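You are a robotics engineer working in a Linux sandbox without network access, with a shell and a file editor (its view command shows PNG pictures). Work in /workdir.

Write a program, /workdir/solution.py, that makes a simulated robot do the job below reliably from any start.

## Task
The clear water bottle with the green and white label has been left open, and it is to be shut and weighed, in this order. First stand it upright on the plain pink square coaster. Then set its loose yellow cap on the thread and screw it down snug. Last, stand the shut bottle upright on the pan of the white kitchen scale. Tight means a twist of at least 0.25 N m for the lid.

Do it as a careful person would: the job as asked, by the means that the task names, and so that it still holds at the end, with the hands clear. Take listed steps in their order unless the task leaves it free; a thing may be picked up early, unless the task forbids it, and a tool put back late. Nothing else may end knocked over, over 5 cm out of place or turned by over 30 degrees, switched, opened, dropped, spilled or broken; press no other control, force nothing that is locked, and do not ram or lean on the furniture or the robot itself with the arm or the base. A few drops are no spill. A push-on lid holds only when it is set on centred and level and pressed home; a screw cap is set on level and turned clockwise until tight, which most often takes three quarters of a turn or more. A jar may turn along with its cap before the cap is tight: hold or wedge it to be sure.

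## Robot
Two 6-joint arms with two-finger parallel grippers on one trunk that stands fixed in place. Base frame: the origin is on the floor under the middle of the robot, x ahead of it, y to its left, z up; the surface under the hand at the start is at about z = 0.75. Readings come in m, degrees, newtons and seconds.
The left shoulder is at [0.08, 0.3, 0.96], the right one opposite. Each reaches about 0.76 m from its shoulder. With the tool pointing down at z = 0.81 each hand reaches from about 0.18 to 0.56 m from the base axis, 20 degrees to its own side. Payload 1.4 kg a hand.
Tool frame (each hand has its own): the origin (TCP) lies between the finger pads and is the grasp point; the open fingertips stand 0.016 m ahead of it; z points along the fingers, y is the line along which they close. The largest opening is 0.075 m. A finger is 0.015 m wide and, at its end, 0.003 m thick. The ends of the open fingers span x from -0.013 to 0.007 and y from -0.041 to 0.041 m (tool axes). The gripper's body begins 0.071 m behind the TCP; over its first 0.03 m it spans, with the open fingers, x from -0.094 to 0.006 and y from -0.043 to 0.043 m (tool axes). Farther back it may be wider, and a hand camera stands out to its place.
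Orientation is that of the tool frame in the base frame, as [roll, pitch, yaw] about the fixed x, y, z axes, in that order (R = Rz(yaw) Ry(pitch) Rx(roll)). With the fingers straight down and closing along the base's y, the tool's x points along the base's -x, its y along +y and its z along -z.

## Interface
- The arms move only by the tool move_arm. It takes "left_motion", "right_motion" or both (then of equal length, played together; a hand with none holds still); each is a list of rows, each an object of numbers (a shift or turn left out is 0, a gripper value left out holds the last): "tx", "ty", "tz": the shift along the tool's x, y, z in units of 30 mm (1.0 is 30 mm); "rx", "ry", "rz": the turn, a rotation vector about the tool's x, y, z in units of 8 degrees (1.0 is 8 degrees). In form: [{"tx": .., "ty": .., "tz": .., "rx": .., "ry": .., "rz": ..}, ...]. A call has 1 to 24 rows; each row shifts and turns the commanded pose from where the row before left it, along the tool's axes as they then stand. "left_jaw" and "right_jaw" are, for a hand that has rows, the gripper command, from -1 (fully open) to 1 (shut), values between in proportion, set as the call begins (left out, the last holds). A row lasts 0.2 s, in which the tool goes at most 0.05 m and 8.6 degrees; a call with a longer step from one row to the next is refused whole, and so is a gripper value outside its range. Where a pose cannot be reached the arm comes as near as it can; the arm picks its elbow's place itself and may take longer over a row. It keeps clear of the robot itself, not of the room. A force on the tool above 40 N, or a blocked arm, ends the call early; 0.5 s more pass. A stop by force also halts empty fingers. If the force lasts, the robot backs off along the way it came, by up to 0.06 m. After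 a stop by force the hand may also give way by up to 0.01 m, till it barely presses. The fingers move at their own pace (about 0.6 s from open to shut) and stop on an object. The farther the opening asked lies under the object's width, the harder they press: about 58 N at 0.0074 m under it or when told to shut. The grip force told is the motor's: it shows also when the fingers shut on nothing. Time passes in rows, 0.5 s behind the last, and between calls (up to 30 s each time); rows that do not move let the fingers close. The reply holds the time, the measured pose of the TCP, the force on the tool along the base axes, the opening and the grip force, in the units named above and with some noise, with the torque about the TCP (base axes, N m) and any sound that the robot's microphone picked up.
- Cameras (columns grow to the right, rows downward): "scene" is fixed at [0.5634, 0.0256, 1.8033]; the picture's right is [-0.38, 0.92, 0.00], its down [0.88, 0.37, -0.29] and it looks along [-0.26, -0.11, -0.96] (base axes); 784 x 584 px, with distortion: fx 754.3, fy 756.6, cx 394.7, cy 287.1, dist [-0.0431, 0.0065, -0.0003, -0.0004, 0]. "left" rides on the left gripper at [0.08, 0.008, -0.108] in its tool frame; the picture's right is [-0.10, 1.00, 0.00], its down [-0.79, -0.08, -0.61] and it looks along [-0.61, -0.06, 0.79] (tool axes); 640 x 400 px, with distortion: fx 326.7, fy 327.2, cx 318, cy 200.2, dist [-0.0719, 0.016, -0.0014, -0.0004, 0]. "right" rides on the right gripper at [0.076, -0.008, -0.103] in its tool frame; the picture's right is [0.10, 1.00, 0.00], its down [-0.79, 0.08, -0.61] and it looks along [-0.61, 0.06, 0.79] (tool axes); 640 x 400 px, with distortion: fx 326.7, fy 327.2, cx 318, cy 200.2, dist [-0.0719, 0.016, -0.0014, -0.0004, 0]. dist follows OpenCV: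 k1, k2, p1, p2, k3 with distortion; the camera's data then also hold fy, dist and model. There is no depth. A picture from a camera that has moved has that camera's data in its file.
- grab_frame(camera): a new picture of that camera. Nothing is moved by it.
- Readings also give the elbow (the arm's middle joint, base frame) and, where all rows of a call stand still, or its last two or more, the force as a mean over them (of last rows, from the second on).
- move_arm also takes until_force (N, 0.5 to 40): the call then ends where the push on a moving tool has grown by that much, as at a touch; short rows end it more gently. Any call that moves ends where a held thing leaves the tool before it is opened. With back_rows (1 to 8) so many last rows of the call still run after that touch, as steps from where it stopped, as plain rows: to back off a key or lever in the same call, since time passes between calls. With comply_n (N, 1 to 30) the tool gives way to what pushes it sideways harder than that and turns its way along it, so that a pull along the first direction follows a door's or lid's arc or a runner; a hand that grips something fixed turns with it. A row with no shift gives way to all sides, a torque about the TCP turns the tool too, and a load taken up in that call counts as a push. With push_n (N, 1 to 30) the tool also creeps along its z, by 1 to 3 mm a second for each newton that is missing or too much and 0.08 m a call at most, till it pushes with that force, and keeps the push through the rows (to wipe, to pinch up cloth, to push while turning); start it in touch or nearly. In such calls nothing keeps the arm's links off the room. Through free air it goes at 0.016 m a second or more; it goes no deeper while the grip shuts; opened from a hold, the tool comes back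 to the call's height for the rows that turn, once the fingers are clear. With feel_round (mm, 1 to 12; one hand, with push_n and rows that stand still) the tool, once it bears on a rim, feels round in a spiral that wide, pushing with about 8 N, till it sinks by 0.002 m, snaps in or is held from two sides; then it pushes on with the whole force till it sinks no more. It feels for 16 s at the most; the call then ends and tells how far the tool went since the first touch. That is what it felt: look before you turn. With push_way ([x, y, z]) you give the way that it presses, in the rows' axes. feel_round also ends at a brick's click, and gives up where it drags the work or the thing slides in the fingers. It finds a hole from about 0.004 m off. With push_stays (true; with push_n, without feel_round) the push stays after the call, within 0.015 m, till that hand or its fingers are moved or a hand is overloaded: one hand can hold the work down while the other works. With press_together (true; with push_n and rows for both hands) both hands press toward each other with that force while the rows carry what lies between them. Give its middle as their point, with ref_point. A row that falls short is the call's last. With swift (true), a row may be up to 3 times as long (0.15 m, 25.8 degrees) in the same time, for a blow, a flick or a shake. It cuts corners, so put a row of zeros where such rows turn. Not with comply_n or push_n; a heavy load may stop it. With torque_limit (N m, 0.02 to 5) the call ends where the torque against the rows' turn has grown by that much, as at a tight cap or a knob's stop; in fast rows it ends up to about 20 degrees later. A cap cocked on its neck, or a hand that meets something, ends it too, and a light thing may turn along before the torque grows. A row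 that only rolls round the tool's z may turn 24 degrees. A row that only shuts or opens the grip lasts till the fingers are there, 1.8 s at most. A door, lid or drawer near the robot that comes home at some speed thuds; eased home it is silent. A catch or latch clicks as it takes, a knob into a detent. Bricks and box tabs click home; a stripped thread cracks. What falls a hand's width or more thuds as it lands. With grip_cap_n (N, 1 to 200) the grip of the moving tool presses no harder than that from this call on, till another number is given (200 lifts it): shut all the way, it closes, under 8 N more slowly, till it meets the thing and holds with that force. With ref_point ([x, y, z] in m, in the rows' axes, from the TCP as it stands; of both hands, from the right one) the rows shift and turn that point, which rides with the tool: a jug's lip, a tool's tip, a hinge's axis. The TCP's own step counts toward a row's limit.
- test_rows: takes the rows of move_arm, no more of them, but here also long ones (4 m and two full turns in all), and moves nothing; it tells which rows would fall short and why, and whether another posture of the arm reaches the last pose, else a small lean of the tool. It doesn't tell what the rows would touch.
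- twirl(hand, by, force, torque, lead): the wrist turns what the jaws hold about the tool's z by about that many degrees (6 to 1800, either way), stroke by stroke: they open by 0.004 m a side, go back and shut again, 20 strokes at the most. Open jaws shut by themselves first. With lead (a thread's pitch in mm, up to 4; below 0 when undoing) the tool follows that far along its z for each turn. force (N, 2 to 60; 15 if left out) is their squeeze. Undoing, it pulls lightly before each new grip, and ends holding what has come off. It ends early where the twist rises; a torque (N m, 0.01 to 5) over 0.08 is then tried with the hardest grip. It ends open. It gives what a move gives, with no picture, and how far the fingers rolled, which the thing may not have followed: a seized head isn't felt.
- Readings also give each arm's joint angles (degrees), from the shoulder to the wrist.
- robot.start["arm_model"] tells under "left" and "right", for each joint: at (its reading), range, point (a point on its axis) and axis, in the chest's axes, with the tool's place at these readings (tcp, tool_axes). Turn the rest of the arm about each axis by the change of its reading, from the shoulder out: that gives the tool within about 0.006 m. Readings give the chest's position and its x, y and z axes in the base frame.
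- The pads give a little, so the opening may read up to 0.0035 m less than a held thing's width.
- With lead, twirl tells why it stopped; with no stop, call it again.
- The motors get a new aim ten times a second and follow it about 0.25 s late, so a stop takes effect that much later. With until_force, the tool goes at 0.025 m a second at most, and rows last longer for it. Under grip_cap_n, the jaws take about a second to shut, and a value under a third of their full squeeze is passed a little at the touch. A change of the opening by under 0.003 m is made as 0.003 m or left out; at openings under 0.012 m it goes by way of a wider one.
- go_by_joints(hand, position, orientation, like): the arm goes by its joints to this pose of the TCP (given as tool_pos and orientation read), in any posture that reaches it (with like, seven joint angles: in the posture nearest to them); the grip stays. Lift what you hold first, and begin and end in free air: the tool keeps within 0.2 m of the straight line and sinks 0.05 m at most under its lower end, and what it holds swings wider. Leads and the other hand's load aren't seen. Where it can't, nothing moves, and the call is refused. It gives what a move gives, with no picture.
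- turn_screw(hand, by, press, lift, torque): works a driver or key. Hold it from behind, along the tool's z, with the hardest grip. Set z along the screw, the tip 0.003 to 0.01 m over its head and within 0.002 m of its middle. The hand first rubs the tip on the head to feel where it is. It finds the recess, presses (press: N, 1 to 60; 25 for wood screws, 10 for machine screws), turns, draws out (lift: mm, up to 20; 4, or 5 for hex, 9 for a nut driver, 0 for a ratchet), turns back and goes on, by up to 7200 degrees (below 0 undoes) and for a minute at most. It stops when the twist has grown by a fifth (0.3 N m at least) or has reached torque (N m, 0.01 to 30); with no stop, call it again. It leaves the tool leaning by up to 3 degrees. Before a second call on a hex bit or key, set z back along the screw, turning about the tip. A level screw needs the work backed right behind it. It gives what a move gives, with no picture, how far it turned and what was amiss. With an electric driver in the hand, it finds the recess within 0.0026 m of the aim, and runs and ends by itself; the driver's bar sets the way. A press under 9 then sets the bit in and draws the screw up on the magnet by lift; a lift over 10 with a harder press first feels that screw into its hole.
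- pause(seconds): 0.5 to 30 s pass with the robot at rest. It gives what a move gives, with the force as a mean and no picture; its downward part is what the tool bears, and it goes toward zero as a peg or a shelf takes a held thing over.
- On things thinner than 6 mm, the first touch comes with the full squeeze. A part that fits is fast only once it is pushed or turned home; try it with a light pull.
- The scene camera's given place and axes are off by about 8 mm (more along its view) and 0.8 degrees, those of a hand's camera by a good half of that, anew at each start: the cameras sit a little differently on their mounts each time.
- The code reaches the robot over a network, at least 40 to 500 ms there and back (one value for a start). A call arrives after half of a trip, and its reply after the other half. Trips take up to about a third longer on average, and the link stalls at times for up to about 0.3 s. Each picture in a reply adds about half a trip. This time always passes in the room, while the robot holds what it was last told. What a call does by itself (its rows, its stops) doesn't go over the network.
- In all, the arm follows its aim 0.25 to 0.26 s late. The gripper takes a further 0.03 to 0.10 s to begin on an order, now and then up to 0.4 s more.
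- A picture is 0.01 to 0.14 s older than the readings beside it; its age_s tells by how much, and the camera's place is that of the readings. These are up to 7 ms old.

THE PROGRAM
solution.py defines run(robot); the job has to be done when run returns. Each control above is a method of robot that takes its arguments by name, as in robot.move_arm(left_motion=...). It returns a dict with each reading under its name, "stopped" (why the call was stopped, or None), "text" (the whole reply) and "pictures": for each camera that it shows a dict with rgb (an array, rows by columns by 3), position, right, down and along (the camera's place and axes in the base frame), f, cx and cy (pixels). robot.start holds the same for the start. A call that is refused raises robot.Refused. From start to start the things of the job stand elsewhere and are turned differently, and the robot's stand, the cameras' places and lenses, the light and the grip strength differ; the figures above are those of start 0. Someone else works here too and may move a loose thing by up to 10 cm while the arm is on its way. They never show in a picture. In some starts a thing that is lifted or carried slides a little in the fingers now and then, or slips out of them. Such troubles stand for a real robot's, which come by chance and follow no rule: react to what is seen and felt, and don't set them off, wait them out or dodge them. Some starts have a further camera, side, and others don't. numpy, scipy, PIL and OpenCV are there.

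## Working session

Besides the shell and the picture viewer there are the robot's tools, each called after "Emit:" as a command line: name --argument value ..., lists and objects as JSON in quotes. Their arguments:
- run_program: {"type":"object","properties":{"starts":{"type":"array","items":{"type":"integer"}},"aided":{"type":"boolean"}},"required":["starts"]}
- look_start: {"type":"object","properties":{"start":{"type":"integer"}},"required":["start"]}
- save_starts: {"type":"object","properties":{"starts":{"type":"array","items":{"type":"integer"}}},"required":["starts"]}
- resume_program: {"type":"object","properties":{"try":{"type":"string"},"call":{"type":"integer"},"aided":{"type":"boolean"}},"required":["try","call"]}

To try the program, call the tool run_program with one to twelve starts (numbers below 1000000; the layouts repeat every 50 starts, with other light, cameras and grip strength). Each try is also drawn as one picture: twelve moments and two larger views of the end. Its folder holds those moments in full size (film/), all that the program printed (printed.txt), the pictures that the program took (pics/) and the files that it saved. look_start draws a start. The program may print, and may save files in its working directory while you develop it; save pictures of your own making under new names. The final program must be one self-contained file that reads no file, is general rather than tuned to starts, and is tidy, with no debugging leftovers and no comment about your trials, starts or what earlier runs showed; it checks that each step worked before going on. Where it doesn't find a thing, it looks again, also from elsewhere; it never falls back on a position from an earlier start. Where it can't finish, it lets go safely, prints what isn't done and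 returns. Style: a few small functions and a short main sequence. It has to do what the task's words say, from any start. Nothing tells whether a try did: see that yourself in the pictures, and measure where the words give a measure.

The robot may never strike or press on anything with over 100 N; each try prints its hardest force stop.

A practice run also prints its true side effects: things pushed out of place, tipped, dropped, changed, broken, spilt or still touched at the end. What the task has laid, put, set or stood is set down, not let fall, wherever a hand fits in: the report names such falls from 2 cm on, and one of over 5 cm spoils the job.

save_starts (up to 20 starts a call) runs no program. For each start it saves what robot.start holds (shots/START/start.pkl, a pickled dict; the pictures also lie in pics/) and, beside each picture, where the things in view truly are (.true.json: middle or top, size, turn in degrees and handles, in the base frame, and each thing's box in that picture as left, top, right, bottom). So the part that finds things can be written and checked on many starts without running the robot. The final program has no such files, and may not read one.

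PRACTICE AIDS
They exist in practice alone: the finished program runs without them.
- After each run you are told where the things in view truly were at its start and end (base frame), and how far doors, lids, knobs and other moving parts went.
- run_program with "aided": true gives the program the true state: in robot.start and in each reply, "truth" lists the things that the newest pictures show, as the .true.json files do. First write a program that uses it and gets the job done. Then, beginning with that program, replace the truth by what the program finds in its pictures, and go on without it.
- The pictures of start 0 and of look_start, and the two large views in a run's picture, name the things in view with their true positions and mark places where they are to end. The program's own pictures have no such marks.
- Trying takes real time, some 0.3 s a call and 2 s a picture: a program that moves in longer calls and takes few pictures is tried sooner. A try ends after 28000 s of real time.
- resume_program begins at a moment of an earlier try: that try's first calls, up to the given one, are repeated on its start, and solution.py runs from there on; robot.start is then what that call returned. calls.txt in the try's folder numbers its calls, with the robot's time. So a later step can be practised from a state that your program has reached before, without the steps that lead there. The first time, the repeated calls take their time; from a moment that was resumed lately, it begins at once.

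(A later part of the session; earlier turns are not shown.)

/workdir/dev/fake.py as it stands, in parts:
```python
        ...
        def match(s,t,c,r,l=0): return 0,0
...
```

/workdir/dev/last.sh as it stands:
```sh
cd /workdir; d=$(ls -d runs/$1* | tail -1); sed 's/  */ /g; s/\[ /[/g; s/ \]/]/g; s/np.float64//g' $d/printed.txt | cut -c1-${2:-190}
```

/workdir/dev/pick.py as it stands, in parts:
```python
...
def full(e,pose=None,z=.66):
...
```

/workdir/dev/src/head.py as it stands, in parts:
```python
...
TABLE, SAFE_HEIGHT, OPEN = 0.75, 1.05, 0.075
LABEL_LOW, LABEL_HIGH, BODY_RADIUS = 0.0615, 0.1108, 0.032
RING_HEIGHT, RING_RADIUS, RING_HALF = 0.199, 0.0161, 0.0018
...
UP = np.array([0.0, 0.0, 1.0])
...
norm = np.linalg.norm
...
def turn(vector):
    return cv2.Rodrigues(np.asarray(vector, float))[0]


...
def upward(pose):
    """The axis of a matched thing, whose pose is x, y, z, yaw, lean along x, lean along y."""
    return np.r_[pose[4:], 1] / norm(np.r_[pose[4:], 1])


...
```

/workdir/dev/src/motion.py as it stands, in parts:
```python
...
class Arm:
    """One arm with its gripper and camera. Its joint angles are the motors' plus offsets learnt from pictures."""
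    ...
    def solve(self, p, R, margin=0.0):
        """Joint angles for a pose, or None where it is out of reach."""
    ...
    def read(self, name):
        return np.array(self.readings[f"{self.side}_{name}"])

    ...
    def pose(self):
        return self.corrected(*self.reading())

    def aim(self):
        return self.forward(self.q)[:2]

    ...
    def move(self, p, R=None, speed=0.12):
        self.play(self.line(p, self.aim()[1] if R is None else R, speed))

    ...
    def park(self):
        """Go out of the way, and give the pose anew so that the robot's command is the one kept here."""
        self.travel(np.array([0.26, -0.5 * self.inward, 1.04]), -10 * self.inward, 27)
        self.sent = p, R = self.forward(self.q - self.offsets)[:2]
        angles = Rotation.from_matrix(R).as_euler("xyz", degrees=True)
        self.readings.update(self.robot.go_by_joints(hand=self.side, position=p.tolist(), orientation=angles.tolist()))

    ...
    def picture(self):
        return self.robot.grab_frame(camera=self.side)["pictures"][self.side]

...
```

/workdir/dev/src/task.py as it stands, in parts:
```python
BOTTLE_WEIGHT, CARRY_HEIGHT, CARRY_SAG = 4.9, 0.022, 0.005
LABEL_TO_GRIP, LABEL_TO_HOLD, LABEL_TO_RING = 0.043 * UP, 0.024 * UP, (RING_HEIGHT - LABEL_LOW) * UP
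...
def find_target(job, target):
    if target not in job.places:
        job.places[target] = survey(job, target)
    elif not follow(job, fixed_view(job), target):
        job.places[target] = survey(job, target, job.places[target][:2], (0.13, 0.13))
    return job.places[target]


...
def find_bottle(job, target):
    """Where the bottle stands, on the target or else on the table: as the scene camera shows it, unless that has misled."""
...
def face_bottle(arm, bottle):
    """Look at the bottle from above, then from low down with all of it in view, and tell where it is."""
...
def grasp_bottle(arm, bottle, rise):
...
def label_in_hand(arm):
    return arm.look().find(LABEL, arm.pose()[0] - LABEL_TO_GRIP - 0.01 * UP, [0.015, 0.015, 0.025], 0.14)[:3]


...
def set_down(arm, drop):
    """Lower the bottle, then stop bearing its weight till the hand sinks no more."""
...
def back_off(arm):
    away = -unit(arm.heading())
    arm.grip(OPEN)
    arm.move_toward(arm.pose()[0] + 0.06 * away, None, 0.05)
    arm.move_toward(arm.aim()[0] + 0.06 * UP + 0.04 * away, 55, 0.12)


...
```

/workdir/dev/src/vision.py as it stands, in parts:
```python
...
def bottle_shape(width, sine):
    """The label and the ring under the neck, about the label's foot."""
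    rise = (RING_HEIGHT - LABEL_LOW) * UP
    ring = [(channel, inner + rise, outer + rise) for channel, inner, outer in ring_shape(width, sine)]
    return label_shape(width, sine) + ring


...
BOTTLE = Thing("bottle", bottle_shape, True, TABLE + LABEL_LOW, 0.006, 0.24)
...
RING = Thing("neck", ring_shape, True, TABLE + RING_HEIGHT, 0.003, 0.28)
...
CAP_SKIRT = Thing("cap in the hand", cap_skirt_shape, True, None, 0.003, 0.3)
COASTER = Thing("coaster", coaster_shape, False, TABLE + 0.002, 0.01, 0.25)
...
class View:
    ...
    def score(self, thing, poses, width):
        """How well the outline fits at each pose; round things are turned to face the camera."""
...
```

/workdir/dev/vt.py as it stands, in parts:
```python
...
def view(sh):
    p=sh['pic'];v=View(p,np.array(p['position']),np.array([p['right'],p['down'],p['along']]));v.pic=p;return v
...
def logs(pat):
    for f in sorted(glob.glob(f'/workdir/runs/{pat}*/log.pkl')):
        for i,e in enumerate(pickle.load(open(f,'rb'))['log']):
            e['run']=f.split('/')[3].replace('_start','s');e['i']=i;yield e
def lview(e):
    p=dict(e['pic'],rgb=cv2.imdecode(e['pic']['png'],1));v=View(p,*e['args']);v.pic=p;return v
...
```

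```bash
cd /workdir; python3 dev/rep.py 030 | cut -c1-170; bash dev/last.sh 030_start10 150 | sed -n '5,60p'
```

```text
== 030_start10
  @4 MISS [-41.2 177.2] [-40. 177.]
  @10 Trouble: the right arm was stopped: stopped in row 6 (right hand): the held thing left the tool; the commanded pose is now the measured one
  @13 MISS [-25. 152.3] [-24. 152.]
  @19 Trouble: the right arm was stopped: stopped in row 6 (right hand): the held thing left the tool; the commanded pose is now the measured one
  @22 MISS [-20.1 145.1] [-19. 145.]
  @28 Trouble: the right arm was stopped: stopped in row 6 (right hand): the held thing left the tool; the commanded pose is now the measured one
  @28 Not done: stand the bottle on the coaster, screw the cap on, stand the bottle on the scale
  offsets 0 [] regrips 0
  tz 
  max tilt 12 lid 0 time 124.6
  low bottle:mouth=7 face_b:bottl=40
== 030_start11
  @4 MISS [-229.5 91.3] [-227. 89.]
  @25 MISS [3.5 -0.6] [5. -2.]
  @26 PLAN 69.5 0.5 30 60
  @34 NOTE slip -2.2 30.4
  @69 MISS [88.3 -276.4] [88. -276.]
  @90 MISS [-0. -0.9] [2. -2.]
  offsets 4 ['[0.5 -0.3 -25.9] T[-0.  -1.  -25.5]) 5 0)', '[-0. 0.3 -15.9] T[-0.  -1.  -15.5]) 5 0)'] regrips 8
  tz 12 15 17 12 10 10 4 9 12 12 10 14 11 13 7 13 9 9 13 7 12 7 12 12 19 37 51
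  max tilt 1 lid 5 time 320.4
  low bottle:mouth=3 face_b:bottl=37 bottle:cap=1 follow:scale=30
== 030_start12
  @4 MISS [20.6 191.2] [21. 189.]
  @23 MISS [2.8 0.] [2. -3.]
  @24 PLAN 55.9 1.4 30 55.0
  @32 NOTE slip -2.1 30.4
  @148 Trouble: the cap does not go onto the neck
  @150 MISS [3.5 -0.4] [3. -4.]
  @151 PLAN 56.0 1.5 30 55.0
  @159 NOTE slip -1.8 30.2
  @265 Trouble: the cap does not go onto the neck
  @267 MISS [4.5 -0.6] [4. -4.]
  @268 PLAN 56.1 1.5 30 55.0
  @276 NOTE slip -5.2 30.5
  @372 Trouble: the cap does not go onto the neck
  @372 Not done: screw the cap on, stand the bottle on the scale
  offsets 63 ['[-1.9 0.1 -26.4] T[-8.  0.2 -26.5]) 3 0)', '[-5.6 0.7 -21.5] T[-13.  0.3 -20.5]) 1 2)'] regrips 3
  tz 
  max tilt 2 lid 5 time 476.4
  low bottle:mouth=13 face_b:bottl=39 follow:coast=23 cap_to:bottl=38
== 030_start14
  @4 MISS [-160.2 57.6] [-160. 58.]
  @22 MISS [2.1 3.] [1. 5.]
  @23 PLAN 41.7 -9.5 30 60
  @32 NOTE slip -0.5 30.7
  @73 MISS [38.2 -211.8] [37. -208.]
  @91 MISS [2.5 3.8] [0. 4.]
  offsets 5 ['[0.8 0.3 -29.7] T[1.  0.2 -29.5]) 1 0)', '[0.2 0.4 -14.3] T[-0.2 1.  -14.5]) 1 1)'] regrips 10
  tz 10 4 11 12 8 4 10 10 8 10 12 9 11 7 0 10 13 1 14 13 9 14 9 10 25 40 56
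  max tilt 1 lid 5 time 284.9
  low bottle:mouth=3 face_b:bottl=35 grasp_:label=40 follow:coast=37 shut_b:bottl=41 bottle:cap=5
== 030_start15
  @4 MISS [-193.1 66.3] [-192. 66.]
  @22 MISS [0.8 5.9] [2. 4.]
  @23 PLAN 44.7 -7.9 30 60
  @31 NOTE slip -3.1 30.7
  @64 MISS [17.5 -294.3] [17. -296.]
  @88 MISS [4.3 0.7] [8. -3.]
  offsets 3 ['[1.4 0.7 -25.2] T[1.  0.1 -24.5]) 1 0)', '[-0.6 0. -15.9] T[0.  0.  -15.5]) 0 0)'] regrips 11
  tz 15 10 14 14 8 16 9 8 12 6 5 10 5 10 13 16 8 10 12 9 9 12 11 8 20 36 54
  max tilt 2 lid 5 time 275.9
  low bottle:mouth=8 face_b:bottl=31 grasp_:label=42 follow:coast=35 shut_b:bottl=37 bottle:cap=6 follow:scale=14
== 030_start16
  @4 MISS [-88.3 202.] [-98. 206.]
  @10 Trouble: the right arm was stopped: stopped in row 6 (right hand): the held thing left the tool; the commanded pose is now the measured one
  @13 MISS [-90.7 203.4] [-100. 207.]
  @35 MISS [-10.7 -8.4] [-16. -11.]
  @50 MISS [-2.8 -1.6] [-8. -4.]
  @51 PLAN 55.8 5.1 30 60
  @61 NOTE slip -3.1 30.7
  @96 MISS [74.2 -370.4] [75. -379.]
  @124 MISS [7.4 -3.3] [2. -3.]
  offsets 4 ['[-0.5 0.1 -25.8] T[0.  0.  -25.5]) 3 0)', '[-0.4 0.2 -14.2] T[-1.  0.1 -14.5]) 0 0)'] regrips 10
  tz 15 11 8 6 14 8 10 9 14 10 12 17 6 12 15 10 13 14 11 12 12 12 9 12 26 45 54
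  max tilt 2 lid 3 time 343.9
  low bottle:mouth=3 face_b:bottl=34 grasp_:label=36 follow:coast=21 shut_b:bottl=41 bottle:cap=5 follow:scale=19
== 030_start7
  @4 MISS [-289.6 206.4] [-289. 209.]
  @28 MISS [-2.5 2.1] [-3. 0.]
  @29 PLAN 45.3 -6.9 30 60
  @37 NOTE slip 2.0 30.5
  @78 MISS [84.6 -310.] [76. -311.]
  @84 Trouble: the right arm was stopped: stopped in row 7 (right hand): the held thing left the tool; the commanded pose is now the measured one
  @88 MISS [86.8 -308.8] [79. -310.]
  @110 MISS [-0. -0.6] [-3. -3.]
  offsets 5 ['[0.9 0.1 -26.8] T[1.  0.1 -26.5]) 2 0)', '[0.3 -0. -14.2] T[-0.1 1.  -13.5]) 1 1)'] regrips 9
  tz 8 14 12 13 10 10 11 11 11 3 11 6 11 10 17 17 10 11 9 6 12 17 7 8 22 38 47
  max tilt 2 lid 4 time 350.3
  low bottle:mouth=3 face_b:bottl=31 grasp_:label=40 label_:label=38 follow:coast=29 bottle:cap=3 follow:scale=25
== 030_start8
  @4 MISS [-17.1 128.4] [-15. 123.]
  @23 MISS [-2.5 0.8] [0. -3.]
  @24 PLAN 50.5 -4.0 30 55.0
  @32 NOTE slip -5.8 30.5
  @82 MISS [16.4 -336.8] [20. -334.]
  @106 MISS [-9.2 -1.7] [-7. -4.]
  offsets 7 ['[1.6 -1. -26.] T[1.1 -0.9 -26.5]) 0 0)', '[-0.6 0.3 -16.6] T[-2.  -0.1 -15.5]) 1 1)'] regrips 8
  tz 10 16 11 8 6 8 11 9 9 13 15 5 15 7 7 7 7 7 10 7 9 5 25 42 49
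  max tilt 3 lid 6 time 273.1
  low bottle:mouth=1 face_b:bottl=37 follow:coast=20 bottle:cap=3 follow:scale=39
 2 sc survey coaster 0.69 d[5.1 98.2 0.] lean[0. 0.] err[-3.9 0.2 1.] tilt 0
 3 sc bottle_from_above mouth 0.07 d[10.4 13.8 0.] lean[0. 0.] err[-33.5 191. 2.5] tilt 0
 4 sc bottle_from_above mouth 0.48 d[-23.7 -49. 0.] lean[0. 0.] err[-2.7 -0. 0.5] tilt 0
MISS [-41.2 177.2] [-40. 177.]
 5 ri face_bottle bottle 0.41 d[17.5 13.1 -11.6] lean[6.5 2.1] err[14.7 13.1 -11.1] tilt 0
 6 ri face_bottle bottle 0.54 d[-17. -5.6 23.] lean[-2.4 -2.5] err[9.3 7.7 23.5] tilt 0
 7 ri grasp_bottle label 0.68 d[-2.5 -1.3 4.7] lean[-1.7 -1.] err[-5. -2.7 5.2] tilt 0
 8 ri grasp_bottle label 0.65 d[-0.2 0.4 0.1] lean[-0.9 -0.3] err[-7.1 -3.3 0.6] tilt 0
 9 ri grasp_bottle label 0.63 d[-1.6 1.9 -0.1] lean[-0.3 -0.7] err[-8.7 -1.4 0.5] tilt 0
 r t32 lag [0.3 1.5 0.7] [0.3 -0. 0.2] gap 61.7 tz 0.02 [('wat', 0.857, 0, 147.0), ('lid', 0.756, 0, -90.0)]
 10 ri label_in_hand label 0.66 d[-0.4 1.1 9.8] lean[-0.3 -1.] err[-7.1 -0.7 0.] tilt 0
 r t35 lag [-0.1 0. 0.1] [-0. 0. -0.] gap 37.9 tz 0.06 [('wat', 0.859, 12, 141.0), ('lid', 0.756, 0, -90.0)]
Trouble: the right arm was stopped: stopped in row 6 (right hand): the held thing left the tool; the commanded pose is now the measured one
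 l t36 lag [0.3 0.2 -0.3] [-0.2 -0. 0.] gap 75.0 tz -0.03 [('wat', 0.859, 8, 140.0), ('lid', 0.756, 0, -90.0)]
 r t40 lag [-0.7 2.4 2.3] [0.5 -0.2 0.8] gap 75.0 tz 0.01 [('wat', 0.857, 0, 140.0), ('lid', 0.756, 0, -90.0)]
 r t45 lag [0.2 -0.9 -1.1] [-0.3 -0.1 -0.1] gap 75.0 tz 0.02 [('wat', 0.856, 0, 140.0), ('lid', 0.756, 0, -90.0)]
 11 sc follow coaster 0.69 d[-0. -0. 0.] lean[0. 0.] err[-3.9 0.1 1.] tilt 0
 12 sc bottle_from_above mouth 0.07 d[9.5 14.7 0.] lean[0. 0.] err[-18.3 166.8 2.5] tilt 0
 13 sc bottle_from_above mouth 0.48 d[-16.1 24.9 0.] lean[0. 0.] err[-2.8 -0.1 0.5] tilt 0
MISS [-25. 152.3] [-24. 152.]
 14 ri face_bottle bottle 0.41 d[7.1 2.7 -25.6] lean[8. 4.3] err[4.3 2.6 -25.1] tilt 0
 15 ri face_bottle bottle 0.55 d[-16.2 -10.1 23.] lean[-2.5 -1.4] err[10. 3.7 23.5] tilt 0
 16 ri grasp_bottle label 0.66 d[-1.2 0.2 4.8] lean[-1.6 -1.2] err[-4.1 -3.1 5.3] tilt 0
 17 ri grasp_bottle label 0.65 d[-1.9 2.3 -0.] lean[-0.4 -0.3] err[-7.8 -1.8 0.5] tilt 0
 18 ri grasp_bottle label 0.64 d[-0. 0.9 0.6] lean[-1.3 -0.7] err[-7.8 -0.9 1.] tilt 0
 r t70 lag [0.3 -0.4 0.] [0.1 -0.2 -0.4] gap 61.0 tz -0.06 [('wat', 0.857, 0, 140.0), ('lid', 0.756, 0, -90.0)]
 19 ri label_in_hand label 0.63 d[0.4 1.3 10.4] lean[-0.6 -0.7] err[-7.1 -0.8 -0.1] tilt 0
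 r t72 lag [0.1 -0.2 0.1] [-0. -0. 0.] gap 48.9 tz -0.03 [('wat', 0.856, 0, 127.0), ('lid', 0.756, 0, -90.0)]
Trouble: the right arm was stopped: stopped in row 6 (right hand): the held thing left the tool; the commanded pose is now the measured one
 l t73 lag [0.3 -0.2 -0.4] [-0.2 0.1 -0.1] gap 75.0 tz 0.0 [('wat', 0.857, 2, 127.0), ('lid', 0.756, 0, -90.0)]
 r t76 lag [-0.4 1.1 0.8] [0.2 -0.1 0.2] gap 74.5 tz 0.06 [('wat', 0.856, 0, 127.0), ('lid', 0.756, 0, -90.0)]
 r t82 lag [-0.9 0.6 1.3] [0.1 0.1 0.1] gap 74.5 tz 0.06 [('wat', 0.856, 0, 127.0), ('lid', 0.756, 0, -90.0)]
 20 sc follow coaster 0.69 d[-0. -0. 0.] lean[0. 0.] err[-3.9 0.2 1.] tilt 0
 21 sc bottle_from_above mouth 0.07 d[9.3 14.8 0.] lean[0. 0.] err[-13.6 160. 2.5] tilt 0
 22 sc bottle_from_above mouth 0.48 d[-5. 7.2 0.] lean[0. 0.] err[-2.8 0. 0.5] tilt 0
MISS [-20.1 145.1] [-19. 145.]
 23 ri face_bottle bottle 0.40 d[5.7 2.2 -26.1] lean[8. 4.5] err[2.9 2.3 -25.6] tilt 0
 24 ri face_bottle bottle 0.52 d[-17.3 -10.9 23.2] lean[-1.5 -0.7] err[7.9 3.3 23.7] tilt 0
 25 ri grasp_bottle label 0.67 d[0.3 1.3 4.4] lean[-1.4 -1.2] err[-4.9 -2.5 4.9] tilt 0
 26 ri grasp_bottle label 0.64 d[-1.2 2.2 0.4] lean[-0.5 -0.5] err[-7.7 -1.4 0.9] tilt 0
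 27 ri grasp_bottle label 0.64 d[-0.7 0.4 0.1] lean[-0.5 -0.4] err[-8.5 -1. 1.1] tilt 0
 r t106 lag [1.3 0.4 0.2] [0.1 -0.1 -0.5] gap 60.9 tz 0.07 [('wat', 0.857, 0, 127.0), ('lid', 0.756, 0, -90.0)]
 28 ri label_in_hand label 0.64 d[-1.5 0.1 9.8] lean[-0.6 -0.2] err[-7.9 -0.8 -0.] tilt 0
 r t109 lag [-0.3 0. 0.1] [0. 0. -0.] gap 41.0 tz 0.06 [('wat', 0.856, 0, 130.0), ('lid', 0.756, 0, -90.0)]
Trouble: the right arm was stopped: stopped in row 6 (right hand): the held thing left the tool; the commanded pose is now the measured one
 l t110 lag [0.1 -0.2 -0.7] [-0.2 0.3 -0.1] gap 75.0 tz -0.03 [('wat', 0.857, 0, 130.0), ('lid', 0.756, 0, -90.0)]
 r t114 lag [0.2 -0.5 -0.3] [-0. 0.1 -0.1] gap 74.8 tz 0.02 [('wat', 0.856, 0, 130.0), ('lid', 0.756, 0, -90.0)]
 r t119 lag [-0.1 1.4 0.9] [0.2 0.3 0.3] gap 74.8 tz 0.0 [('wat', 0.856, 0, 130.0), ('lid', 0.756, 0, -90.0)]
Not done: stand the bottle on the coaster, screw the cap on, stand the bottle on the scale
 .
```

View /workdir/runs/030_start10/film.png

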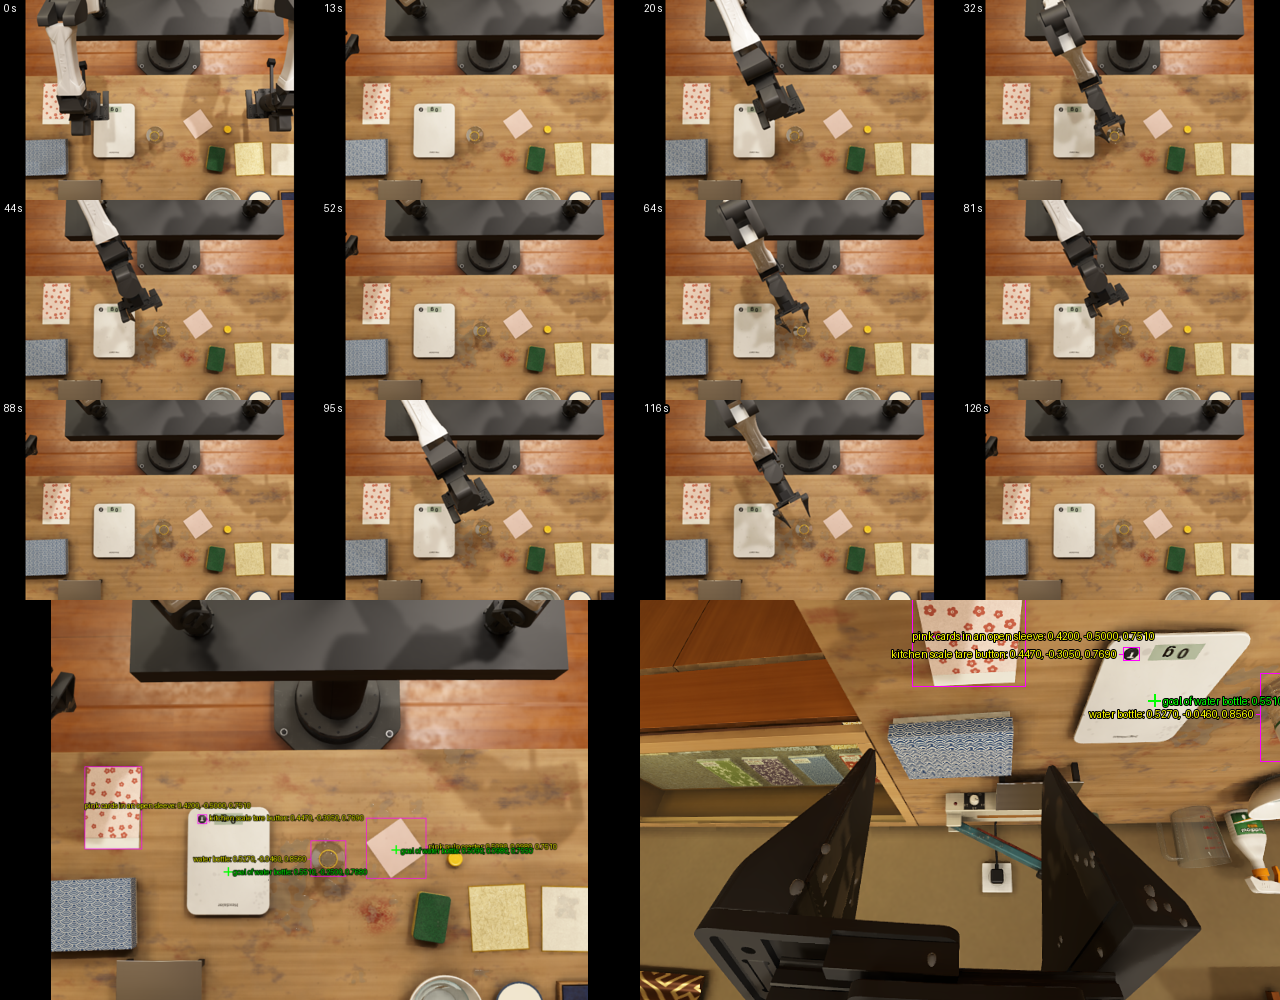

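```bash
cd /workdir/dev; cat > src/exp4.py <<'E'

def work(job):
    arm=job.right
    place=find_target(job,COASTER);bottle=face_bottle(arm,find_bottle(job,COASTER))
    g0=Arm.grip
    for F in FORCES:
        Arm.grip=lambda s,gap,force=25:g0(s,gap,F)
        grasp_bottle(arm,bottle,LABEL_TO_GRIP);gap=arm.read('finger_gap');ff=arm.read('finger_force')
        label=label_in_hand(arm);z0=arm.pose()[0][2];arm.load=BOTTLE_WEIGHT
        try:
            arm.move(arm.aim()[0]+(TABLE+CARRY_HEIGHT+LABEL_LOW+CARRY_SAG-label[2])*UP,speed=.04);ok='held'
        except Trouble: ok='SLIP'
        arm.picture();b=STATE['T']['water bottle']
        print('RES',F,ok,'ff',ff,'gap',gap,arm.read('finger_gap'),'hand rise %.0f'%((arm.pose()[0][2]-z0)*1e3),'bottle',b['centre'],b['tilt'])
        if ok=='held': set_down(arm,.02)
        arm.load=0;back_off(arm);bottle=face_bottle(arm,bottle) if ok=='SLIP' else bottle
    arm.park()
FORCES=[45,45,35,25,25,18,18,12]
E
bash build.sh head.py vision.py motion.py task.py exp4.py draw.py debug.py
```

```text
(no output)
```

Emit:
run_program --starts '[10,16]' --aided true

```text
start 10: the program ran to its end; ended at 197 s after 148 calls; force stops 0; side effects: none; picture: runs/031_start10/film.png
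truly, at the start (base frame, m): water bottle middle [0.549, -0.079, 0.856], turned 147.0 degrees; pink pulp coaster middle [0.509, 0.098, 0.751], turned -146.0 degrees; kitchen scale pan top [0.551, -0.25, 0.768], turned -90.0 degrees; kitchen scale tare button middle [0.447, -0.305, 0.769], slid to -0.0 (shut 0.0, open 0.002); kitchen scale middle [0.533, -0.25, 0.759], turned -90.0 degrees; lid middle [0.533, 0.22, 0.756], turned -90.0 degrees; pink cards in an open sleeve middle [0.42, -0.5, 0.751], turned -90.0 degrees; rough cream art board middle [0.655, 0.31, 0.751], turned -88.0 degrees; sponge middle [0.65, 0.165, 0.766]; blank art board middle [0.66, 0.46, 0.751], turned -92.0 degrees; blue wave gift box lid middle [0.64, -0.54, 0.779], turned -88.0 degrees; blue wave gift box middle [0.64, -0.54, 0.77], turned -88.0 degrees; blank art board middle [0.66, 0.61, 0.751], turned -87.0 degrees
truly, at the end (base frame, m): water bottle middle [0.499, -0.086, 0.856], turned 133.0 degrees; pink pulp coaster middle [0.509, 0.098, 0.751], turned -146.0 degrees; kitchen scale pan top [0.551, -0.25, 0.768], turned -90.0 degrees; pink cards in an open sleeve middle [0.42, -0.5, 0.751], turned -90.0 degrees; kitchen scale tare button middle [0.447, -0.305, 0.769], slid to -0.0 (shut 0.0, open 0.002)
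truly, parts that move: kitchen scale tare button slides from 0 (shut) to 2 (open) mm: -0 at the start, -0 to -0 on the way, -0 at the end
 -0.1] gap 61.5 tz 0.05 [('wat', 0.882, 1, 133.0), ('lid', 0.756, 0, -90.0)]
RES 12 held ff 8.9 gap 0.0615 0.0615 hand rise 29 bottle [0.506, -0.085, 0.882] 1
     r t183 lag [-1.4 -1.   0.5] [-0.1  0.3 -0.1] gap 61.5 tz 0.01 [('wat', 0.863, 1, 133.0), ('lid', 0.756, 0, -90.0)]
     r t187 lag [-1.9 -2.  -0.9] [-0.1  0.1 -0.1] gap 75.0 tz 0.0 [('wat', 0.856, 0, 133.0), ('lid', 0.756, 0, -90.0)]
                                                                                                                                                                                                                                                                                                                                                                                                                                                                                                                                                                                                                                                                                                                                                                                                                                                                                                                                                                                                                                                                                                                                                                                                                                                                                                                                                                                                                                                                                                                                                                                                                                                                                                                                                                                                                                                                                                                                       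                                                                                                                                                                                                                                             .

start 16: the program ran to its end; ended at 188 s after 149 calls; force stops 0; side effects: none; picture: runs/031_start16/film.png
truly, at the start (base frame, m): water bottle middle [0.48, -0.028, 0.856], turned -74.0 degrees; pink pulp coaster middle [0.382, 0.178, 0.751], turned -161.0 degrees; kitchen scale pan top [0.463, -0.2, 0.768], turned -90.0 degrees; kitchen scale tare button middle [0.359, -0.255, 0.769], slid to -0.0 (shut 0.0, open 0.002); lid middle [0.445, 0.27, 0.756], turned -90.0 degrees; kitchen scale middle [0.445, -0.2, 0.759], turned -90.0 degrees; pink cards in an open sleeve middle [0.42, -0.45, 0.751], turned -90.0 degrees; right bench drawer middle [0.528, -0.264, 0.63], slid to 0.0 (shut 0.0, open 0.36); middle bench drawer middle [0.528, 0.351, 0.63], slid to 0.0 (shut 0.0, open 0.36); sponge middle [0.65, 0.215, 0.766]; rough cream art board middle [0.655, 0.36, 0.751], turned -88.0 degrees; blue wave gift box lid middle [0.64, -0.49, 0.779], turned -88.0 degrees; blue wave gift box middle [0.64, -0.49, 0.77], turned -88.0 degrees; blank art board middle [0.66, 0.51, 0.751], turned -92.0 degrees
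truly, at the end (base frame, m): water bottle middle [0.473, -0.036, 0.856], turned -73.0 degrees; pink pulp coaster middle [0.382, 0.178, 0.751], turned -161.0 degrees; kitchen scale pan top [0.463, -0.2, 0.768], turned -90.0 degrees; pink cards in an open sleeve middle [0.42, -0.45, 0.751], turned -90.0 degrees; kitchen scale tare button middle [0.359, -0.255, 0.769], slid to -0.0 (shut 0.0, open 0.002); lid middle [0.445, 0.27, 0.756], turned -90.0 degrees; kitchen scale middle [0.445, -0.2, 0.759], turned -90.0 degrees
truly, parts that move: kitchen scale tare button slides from 0 (shut) to 2 (open) mm: -0 at the start, -0 to -0 on the way, -0 at the end; right bench drawer slides from 0 (shut) to 360 (open) mm: 0 at the start, 0 to 0 on the way, 0 at the end; middle bench drawer slides from 0 (shut) to 360 (open) mm: 0 at the start, 0 to 0 on the way, 0 at the end
 -0.4] gap 60.8 tz 0.01 [('wat', 0.881, 1, -73.0), ('lid', 0.756, 0, -90.0)]
RES 12 held ff 7.8 gap 0.0614 0.0608 hand rise 28 bottle [0.475, -0.033, 0.881] 1
     r t175 lag [0.8 0.3 0.9] [ 0.1 -0.1 -0.3] gap 60.8 tz -0.03 [('wat', 0.863, 1, -73.0), ('lid', 0.756, 0, -90.0)]
     r t178 lag [-0.4 -1.1 -0.7] [ 0.   0.1 -0.4] gap 74.6 tz -0.02 [('wat', 0.857, 0, -73.0), ('lid', 0.756, 0, -90.0)]
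                                                                                                                                                                                                                                                                                                                                                                                                                                                                                                                                                                                                                                                                                                                                                                                                                                                                                                                                                                                                                                                                                                                                                                                                                                                                                                                                                                                                                                                                                                                                                                                                                                                                                                                                                                                                                                                                                                                                                                                                                                                                                                                                                                                    .
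```

```bash
cd /workdir; grep -h "RES\|Trouble" runs/031_*/printed.txt
```

```text
RES 45 held ff 42.0 gap 0.0606 0.0606 hand rise 25 bottle [0.548, -0.079, 0.878] 0
RES 45 held ff 42.3 gap 0.0608 0.0608 hand rise 27 bottle [0.543, -0.079, 0.881] 0
RES 35 held ff 30.9 gap 0.061 0.061 hand rise 28 bottle [0.536, -0.079, 0.881] 1
RES 25 held ff 24.8 gap 0.0615 0.0613 hand rise 27 bottle [0.528, -0.082, 0.879] 0
RES 25 held ff 20.4 gap 0.0616 0.0616 hand rise 30 bottle [0.525, -0.083, 0.884] 0
RES 18 held ff 14.3 gap 0.0619 0.0619 hand rise 27 bottle [0.517, -0.085, 0.881] 0
RES 18 held ff 14.1 gap 0.0622 0.0622 hand rise 28 bottle [0.511, -0.086, 0.882] 0
RES 12 held ff 8.9 gap 0.0615 0.0615 hand rise 29 bottle [0.506, -0.085, 0.882] 1
RES 45 held ff 39.1 gap 0.0595 0.0592 hand rise 20 bottle [0.479, -0.026, 0.874] 1
RES 45 held ff 38.1 gap 0.0595 0.0595 hand rise 20 bottle [0.479, -0.026, 0.874] 0
RES 35 held ff 33.8 gap 0.0595 0.0595 hand rise 27 bottle [0.48, -0.025, 0.881] 0
RES 25 SLIP ff 22.0 gap 0.0602 0.0416 hand rise 65 bottle [0.483, -0.026, 0.857] 1
RES 25 held ff 21.8 gap 0.0602 0.0602 hand rise 28 bottle [0.484, -0.028, 0.882] 1
RES 18 held ff 15.6 gap 0.0605 0.0605 hand rise 27 bottle [0.48, -0.03, 0.881] 0
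RES 18 held ff 16.3 gap 0.0605 0.0605 hand rise 23 bottle [0.476, -0.032, 0.878] 1
RES 12 held ff 7.8 gap 0.0614 0.0608 hand rise 28 bottle [0.475, -0.033, 0.881] 1
```

```bash
cd /workdir; bash dev/last.sh 030_start12 150 | sed -n '/^ *27 /,/^ *52 /p'; python3 dev/pick.py 030s12:28,35,36,38,41,44
```

```text
 27 ri face_bottle bottle 0.41 d[-10.9 -11.5 19.] lean[-1.9 -5.2] err[-5.5 27.6 19.5] tilt 0
 28 le pick_cap cap 0.69 d[7.8 -20.4 1.9] lean[2.5 -1.4] err[-1.2 4.5 2.3] tilt 0
 l t83 lag [0.6 -1.9 -3.] [0.2 0.4 -0.1] gap 59.1 tz -0.05 [('wat', 0.858, 0, 175.0), ('lid', 0.756, 0, -90.0)]
 29 le pick_cap cap at the fingers 0.69 d[-1.6 -0.9 0.] lean[1. -0.2] err[-2.8 3.6 2.3] tilt 0
 30 le pick_cap cap at the fingers 0.66 d[-3.1 -0.1 0.9] lean[2. 2.7] err[-5.8 3.5 3.2] tilt 0
 31 le take_hold cap at the fingers 0.64 d[-0.4 1.8 -0.5] lean[1.1 1.1] err[-6.3 5.3 2.8] tilt 0
REGRIP [-0.5 -0.4 -1.3]
 l t92 lag [-1.1 0. -1.5] [0.1 0.4 0.1] gap 30.4 tz 0.03 [('wat', 0.858, 0, 175.0), ('lid', 0.757, 0, -87.0)]
 32 le cap_in_hand cap at the fingers 0.72 d[4.9 0.9 -4.1] lean[-1.8 -2.] err[-0.1 6. -0.4] tilt 0
NOTE slip -2.1328083678810597 30.4
 33 le seat_cap neck 0.57 d[-4. 1.1 3.] lean[1. 1.7] err[-1.4 3.3 3.5] tilt 0
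 34 le cap_in_hand cap at the fingers 0.73 d[7.5 0.2 -5.2] lean[-1.8 0.1] err[3.3 3.3 -1.5] tilt 0
 35 le cap_to_ring neck 0.57 d[0.4 -0. -0.5] lean[1.4 1.7] err[-1.1 3.3 3.] tilt 0
 36 ri cap_to_ring bottle 0.40 d[-0.4 0.3 1.3] lean[-1.9 -2.9] err[-9. 17.8 1.8] tilt 0
 37 ri cap_to_ring cap in the hand 0.63 d[10.3 4.1 4.7] lean[0. 0.] err[-11.2 14.7 1.7] tilt 0
 38 ri cap_to_ring cap in the hand 0.62 d[1.3 2. -0.6] lean[0. 0.] err[-13.3 11.4 1.1] tilt 0
OFFSET left [-11.3 1.3 -27.] both [-7.1 1.2 -30.9] true (array([-7. , 1.2, -31.5]), 0, 0)
 39 le cap_in_hand cap at the fingers 0.74 d[7.6 -0.2 -4.9] lean[-2.9 -0.3] err[3.8 2.8 -1.4] tilt 0
 40 le cap_to_ring neck 0.56 d[-1.6 -0.3 0.8] lean[1.7 1.7] err[-3. 3. 4.3] tilt 0
 41 ri cap_to_ring bottle 0.39 d[-8.7 0.6 1.2] lean[3.3 -3.4] err[-17.3 18.2 1.7] tilt 0
 42 ri cap_to_ring cap in the hand 0.62 d[-2.9 9.6 -0.7] lean[0. 0.] err[-9.7 17. 1.9] tilt 0
 43 ri cap_to_ring cap in the hand 0.61 d[1.2 2. -1.] lean[0. 0.] err[-13.7 10.1 0.9] tilt 0
OFFSET left [-5.8 -0.7 -19.8] both [7.9 -0.9 -24.8] true (array([1. , -1. , -25.5]), 0, 0)
 44 le cap_in_hand cap at the fingers 0.74 d[6.7 0.2 -4.8] lean[-0.4 -0.2] err[3.5 3.1 -0.9] tilt 0
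 45 le cap_to_ring neck 0.56 d[-0.9 -0. 0.4] lean[1.4 1.7] err[-2.3 3.3 3.9] tilt 0
 46 ri cap_to_ring bottle 0.39 d[-9.4 0.3 1.5] lean[3.4 -3.4] err[-18. 17.9 2.] tilt 0
 47 ri cap_to_ring cap in the hand 0.63 d[3.7 7.3 0.8] lean[0. 0.] err[-10.5 15.3 1.7] tilt 0
 48 ri cap_to_ring cap in the hand 0.61 d[1.3 2. -0.8] lean[0. 0.] err[-14. 9.7 0.9] tilt 0
OFFSET left [-11.8 0.5 -22.7] both [0.9 0.3 -26.4] true (array([-6. , 0.1, -27.5]), 0, 0)
 49 le cap_in_hand cap at the fingers 0.73 d[6.8 0.1 -4.6] lean[-2.8 -0.8] err[2.6 2.6 -1.4] tilt 1
 50 le cap_to_ring neck 0.57 d[2.5 -0.2 1.3] lean[1.7 1.7] err[-1.9 3.1 3.7] tilt 1
 51 ri cap_to_ring bottle 0.40 d[1.7 0.6 1.8] lean[-0.4 -3.4] err[-9.9 18.2 1.3] tilt 1
 52 ri cap_to_ring cap in the hand 0.62 d[11.3 8.3 -5.3] lean[0. 0.] err[-8.8 16.6 2.2] tilt 1
```

View /tmp/m.png

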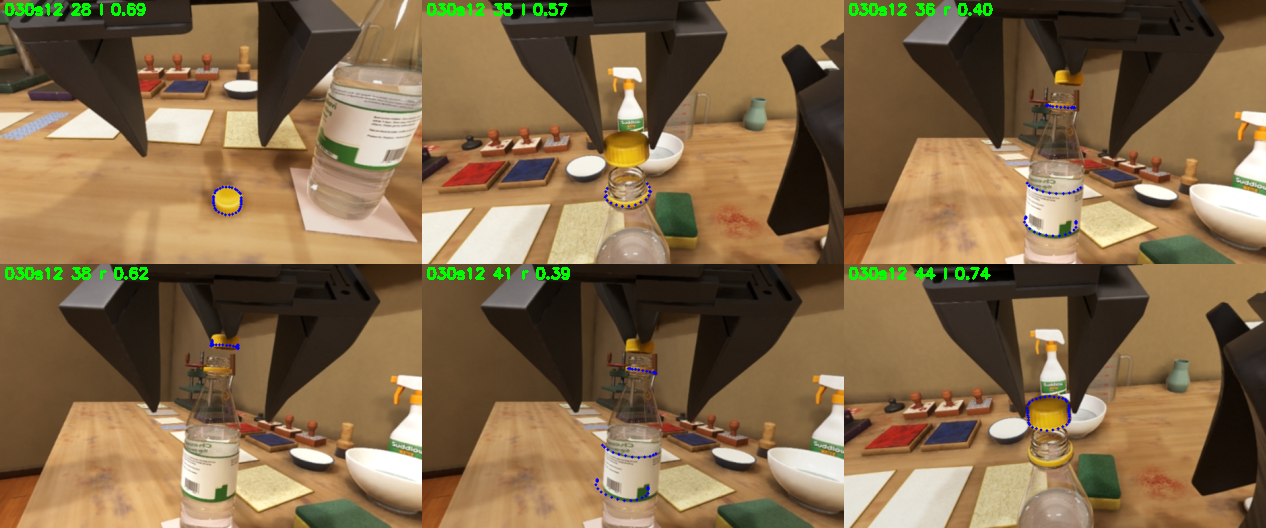

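```bash
cd /workdir/dev; cat > ev_off.py <<'E'
"""offset estimators against the truth, on logged cap_to_ring pictures"""
import sys;sys.path.insert(0,'/workdir/dev')
from vt import *
from multiprocessing import Pool
cv2.setNumThreads(1)
np.set_printoptions(precision=1,suppress=True,linewidth=200)
def est(view,side,cap,ring,foot,up,anchor):
    skirt=anchor+.027*up
    for reach in (0.018,[0.002,0.002,0.007]):
        s,skirt=side.match(CAP_SKIRT,skirt,reach,0.0);skirt=skirt[:3]
        over=anchor+(skirt-anchor)[2]*up
        ways=np.cross(UP,[cap-view.position,skirt-side.position])
        level=np.linalg.solve(ways[:,:2],[ways[0]@(ring-cap),ways[1]@(over-skirt)])
        skirt[:2]=over[:2]-level
    return np.r_[level,(anchor-skirt)[2]]
def f(g):
    c,r,b=g;view,side=lview(c),lview(b);cap,ring=c['pose'][:3],r['pose'][:3];T=b['T']
    tr=np.array(T['water bottle']['centre'])+.0925*UP-T['lid']['centre'];d=(cap-view.position);H=turn([0,0,-np.arctan2(d[1],d[0])])
    out=[];rise=RING_HEIGHT-LABEL_LOW
    p=b['pose'];out.append(est(view,side,cap,ring,p[:3],upward(p),p[:3]+rise*upward(p)))
    s,p=side.match(BOTTLE,b['centre'],.02,.14);a=p[:3]+rise*upward(p);out.append(est(view,side,cap,ring,p[:3],upward(p),a))
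    s2,q=side.match(RING,a,.002,.1);ray=(a-side.position)/norm(a-side.position);dq=q[:3]-a;a2=a+dq-ray*(ray@dq)
    out.append(est(view,side,cap,ring,p[:3],upward(p),a2))
    return b['run'],b['i'],b['score'],s,s2,np.degrees(p[4:]),np.array([H@(o-tr)*1e3 for o in out])
if __name__=='__main__':
    G=[];cnt={}
    for pre in sys.argv[1:]:
        L=list(logs(pre))
        for i,e in enumerate(L):
            if e['fn']=='cap_to_ring' and e['thing']=='bottle' and cnt.setdefault(e['run'],0)<5: cnt[e['run']]+=1;G.append((L[i-2],L[i-1],e))
    with Pool(2) as P: R=P.map(f,G)
    for run in cnt:
        r=[x for x in R if x[0]==run];E=np.array([x[6] for x in r])
        print(run,'sc',np.mean([x[2:5] for x in r],0).round(2).tolist(),'lean',np.mean([x[5] for x in r],0),'mean',E.mean(0)[:,0],'sd',E.std(0)[:,0],'z',E.mean(0)[:,2])
    E=np.array([x[6] for x in R]);print('rms',np.sqrt((E**2).mean(0)).tolist(),'mean',E.mean(0).tolist())
E
time python3 ev_off.py 030 029 027 | sed 's/\(\.[0-9][0-9]\)[0-9]*/\1/g' | tr -s ' '
```

```text
030s11 sc [0.47, 0.49, 0.67] lean [0.3 1.3] mean [ 0.3 0.3 -0.1] sd [0.4 0.4 0.4] z [-0.4 -0.4 0.2]
030s12 sc [0.40, 0.40, 0.62] lean [ 2. -3.7] mean [4.8 5.6 3. ] sd [2.9 2.9 2.1] z [0.2 0.2 0. ]
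030s14 sc [0.51, 0.51, 0.67] lean [ 0.1 -0.1] mean [0.2 0.2 0. ] sd [0.4 0.4 0.4] z [-0. -0. 0.]
030s15 sc [0.50, 0.50, 0.68] lean [0.4 0.1] mean [-0.2 -0.2 -0.2] sd [0.4 0.4 0.3] z [-0.6 -0.6 -0.6]
030s16 sc [0.47, 0.47, 0.67] lean [0.6 1.2] mean [ 0.1 0.2 -0.3] sd [0.4 0.4 0.4] z [-0.1 -0.1 0. ]
030s7 sc [0.44, 0.44, 0.63] lean [ 0.4 -0.3] mean [0.7 0.7 0.7] sd [0.5 0.5 0.5] z [-0.2 -0.2 -0.2]
030s8 sc [0.54, 0.54, 0.68] lean [ 0.1 -0.4] mean [1.2 1.3 0.8] sd [0.5 0.5 0.4] z [-0.3 -0.3 -0.5]
029s0 sc [0.56, 0.56, 0.68] lean [-0.3 -0.4] mean [-0.3 -0.3 -0.4] sd [0.2 0.2 0.1] z [-0.3 -0.2 0.1]
029s1 sc [0.57, 0.57, 0.68] lean [-0.7 -0.9] mean [0.1 0.1 0.1] sd [0.3 0.3 0.3] z [ 0.1 0.1 -0.1]
029s18 sc [0.50, 0.50, 0.68] lean [0.5 0.8] mean [2.4 2.4 2.3] sd [5. 5. 4.8] z [4.2 4.2 4.7]
029s3 sc [0.52, 0.52, 0.68] lean [0.1 0.1] mean [0.2 0.2 0.1] sd [0.2 0.2 0.2] z [0.4 0.3 0.5]
029s4 sc [0.55, 0.55, 0.68] lean [0.9 0.5] mean [0.4 0.4 0.1] sd [0.3 0.3 0.3] z [-0.6 -0.6 -1.1]
029s5 sc [0.50, 0.50, 0.66] lean [-0.4 -0.2] mean [-0.1 -0.1 -0.3] sd [0.3 0.3 0.4] z [0. 0. 0.3]
027s2 sc [0.55, 0.55, 0.67] lean [-0.1 0. ] mean [-0.4 -0.5 -1.3] sd [0.3 0.4 0.2] z [-0.3 -0.3 0.3]
027s25 sc [0.55, 0.55, 0.67] lean [-0.6 -0.7] mean [0.1 0.1 0.1] sd [0.4 0.3 0.4] z [0.1 0.2 0.5]
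027s37 sc [0.57, 0.57, 0.68] lean [0.2 0. ] mean [0.2 0.2 0.3] sd [0.6 0.6 0.6] z [0.2 0.2 0.3]
027s9 sc [0.51, 0.51, 0.67] lean [-0.1 -0.1] mean [0.5 0.5 0.3] sd [0.3 0.3 0.4] z [-0.4 -0.4 -0.4]
rms [[2.15, 0.49, 2.58], [2.28, 0.49, 2.58], [1.79, 0.49, 2.66]] mean [[0.71, -0.04, 0.18], [0.76, -0.04, 0.17], [0.41, -0.04, 0.26]]
real	2m18.730s
user	4m32.716s
sys	0m1.226s
```

```bash
cd /workdir/dev; cat > /tmp/a.py <<'E'
import sys;sys.path.insert(0,'/workdir/dev')
from vt import *
from pick import full
np.set_printoptions(precision=2,suppress=True,linewidth=200)
L=list(logs('030_start12'));ims=[]
for i in (36,41):
    e=L[i];v=lview(e);im=full(e,z=1)[120:380,260:400];ims.append(cv2.resize(im,None,fx=2,fy=2,interpolation=cv2.INTER_CUBIC))
    for k in range(3):
        pose=e['pose'];ray=pose[:3]-v.position;w=2*norm(ray)/v.focal
    marks=[]
    for j in range(5):
        t=BOTTLE._replace(shape=lambda w,s,j=j:bottle_shape(w,s)[j:j+1]);marks.append(v.score(t,pose[None],w)[0])
    print(np.array(marks))
for ch in('green','ink','pale'): ims.append(cv2.resize(cv2.cvtColor(np.uint8(np.clip((v.channels[ch]-np.median(v.channels[ch]))*70+110,0,255))[::-1,::-1][120:380,260:400],cv2.COLOR_GRAY2BGR),None,fx=2,fy=2))
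cv2.imwrite('/tmp/m.png',np.hstack(ims))
E
python3 /tmp/a.py
```

```text
[0.44 0.28 0.37 0.65 0.65]
[0.37 0.34 0.37 0.65 0.34]
```

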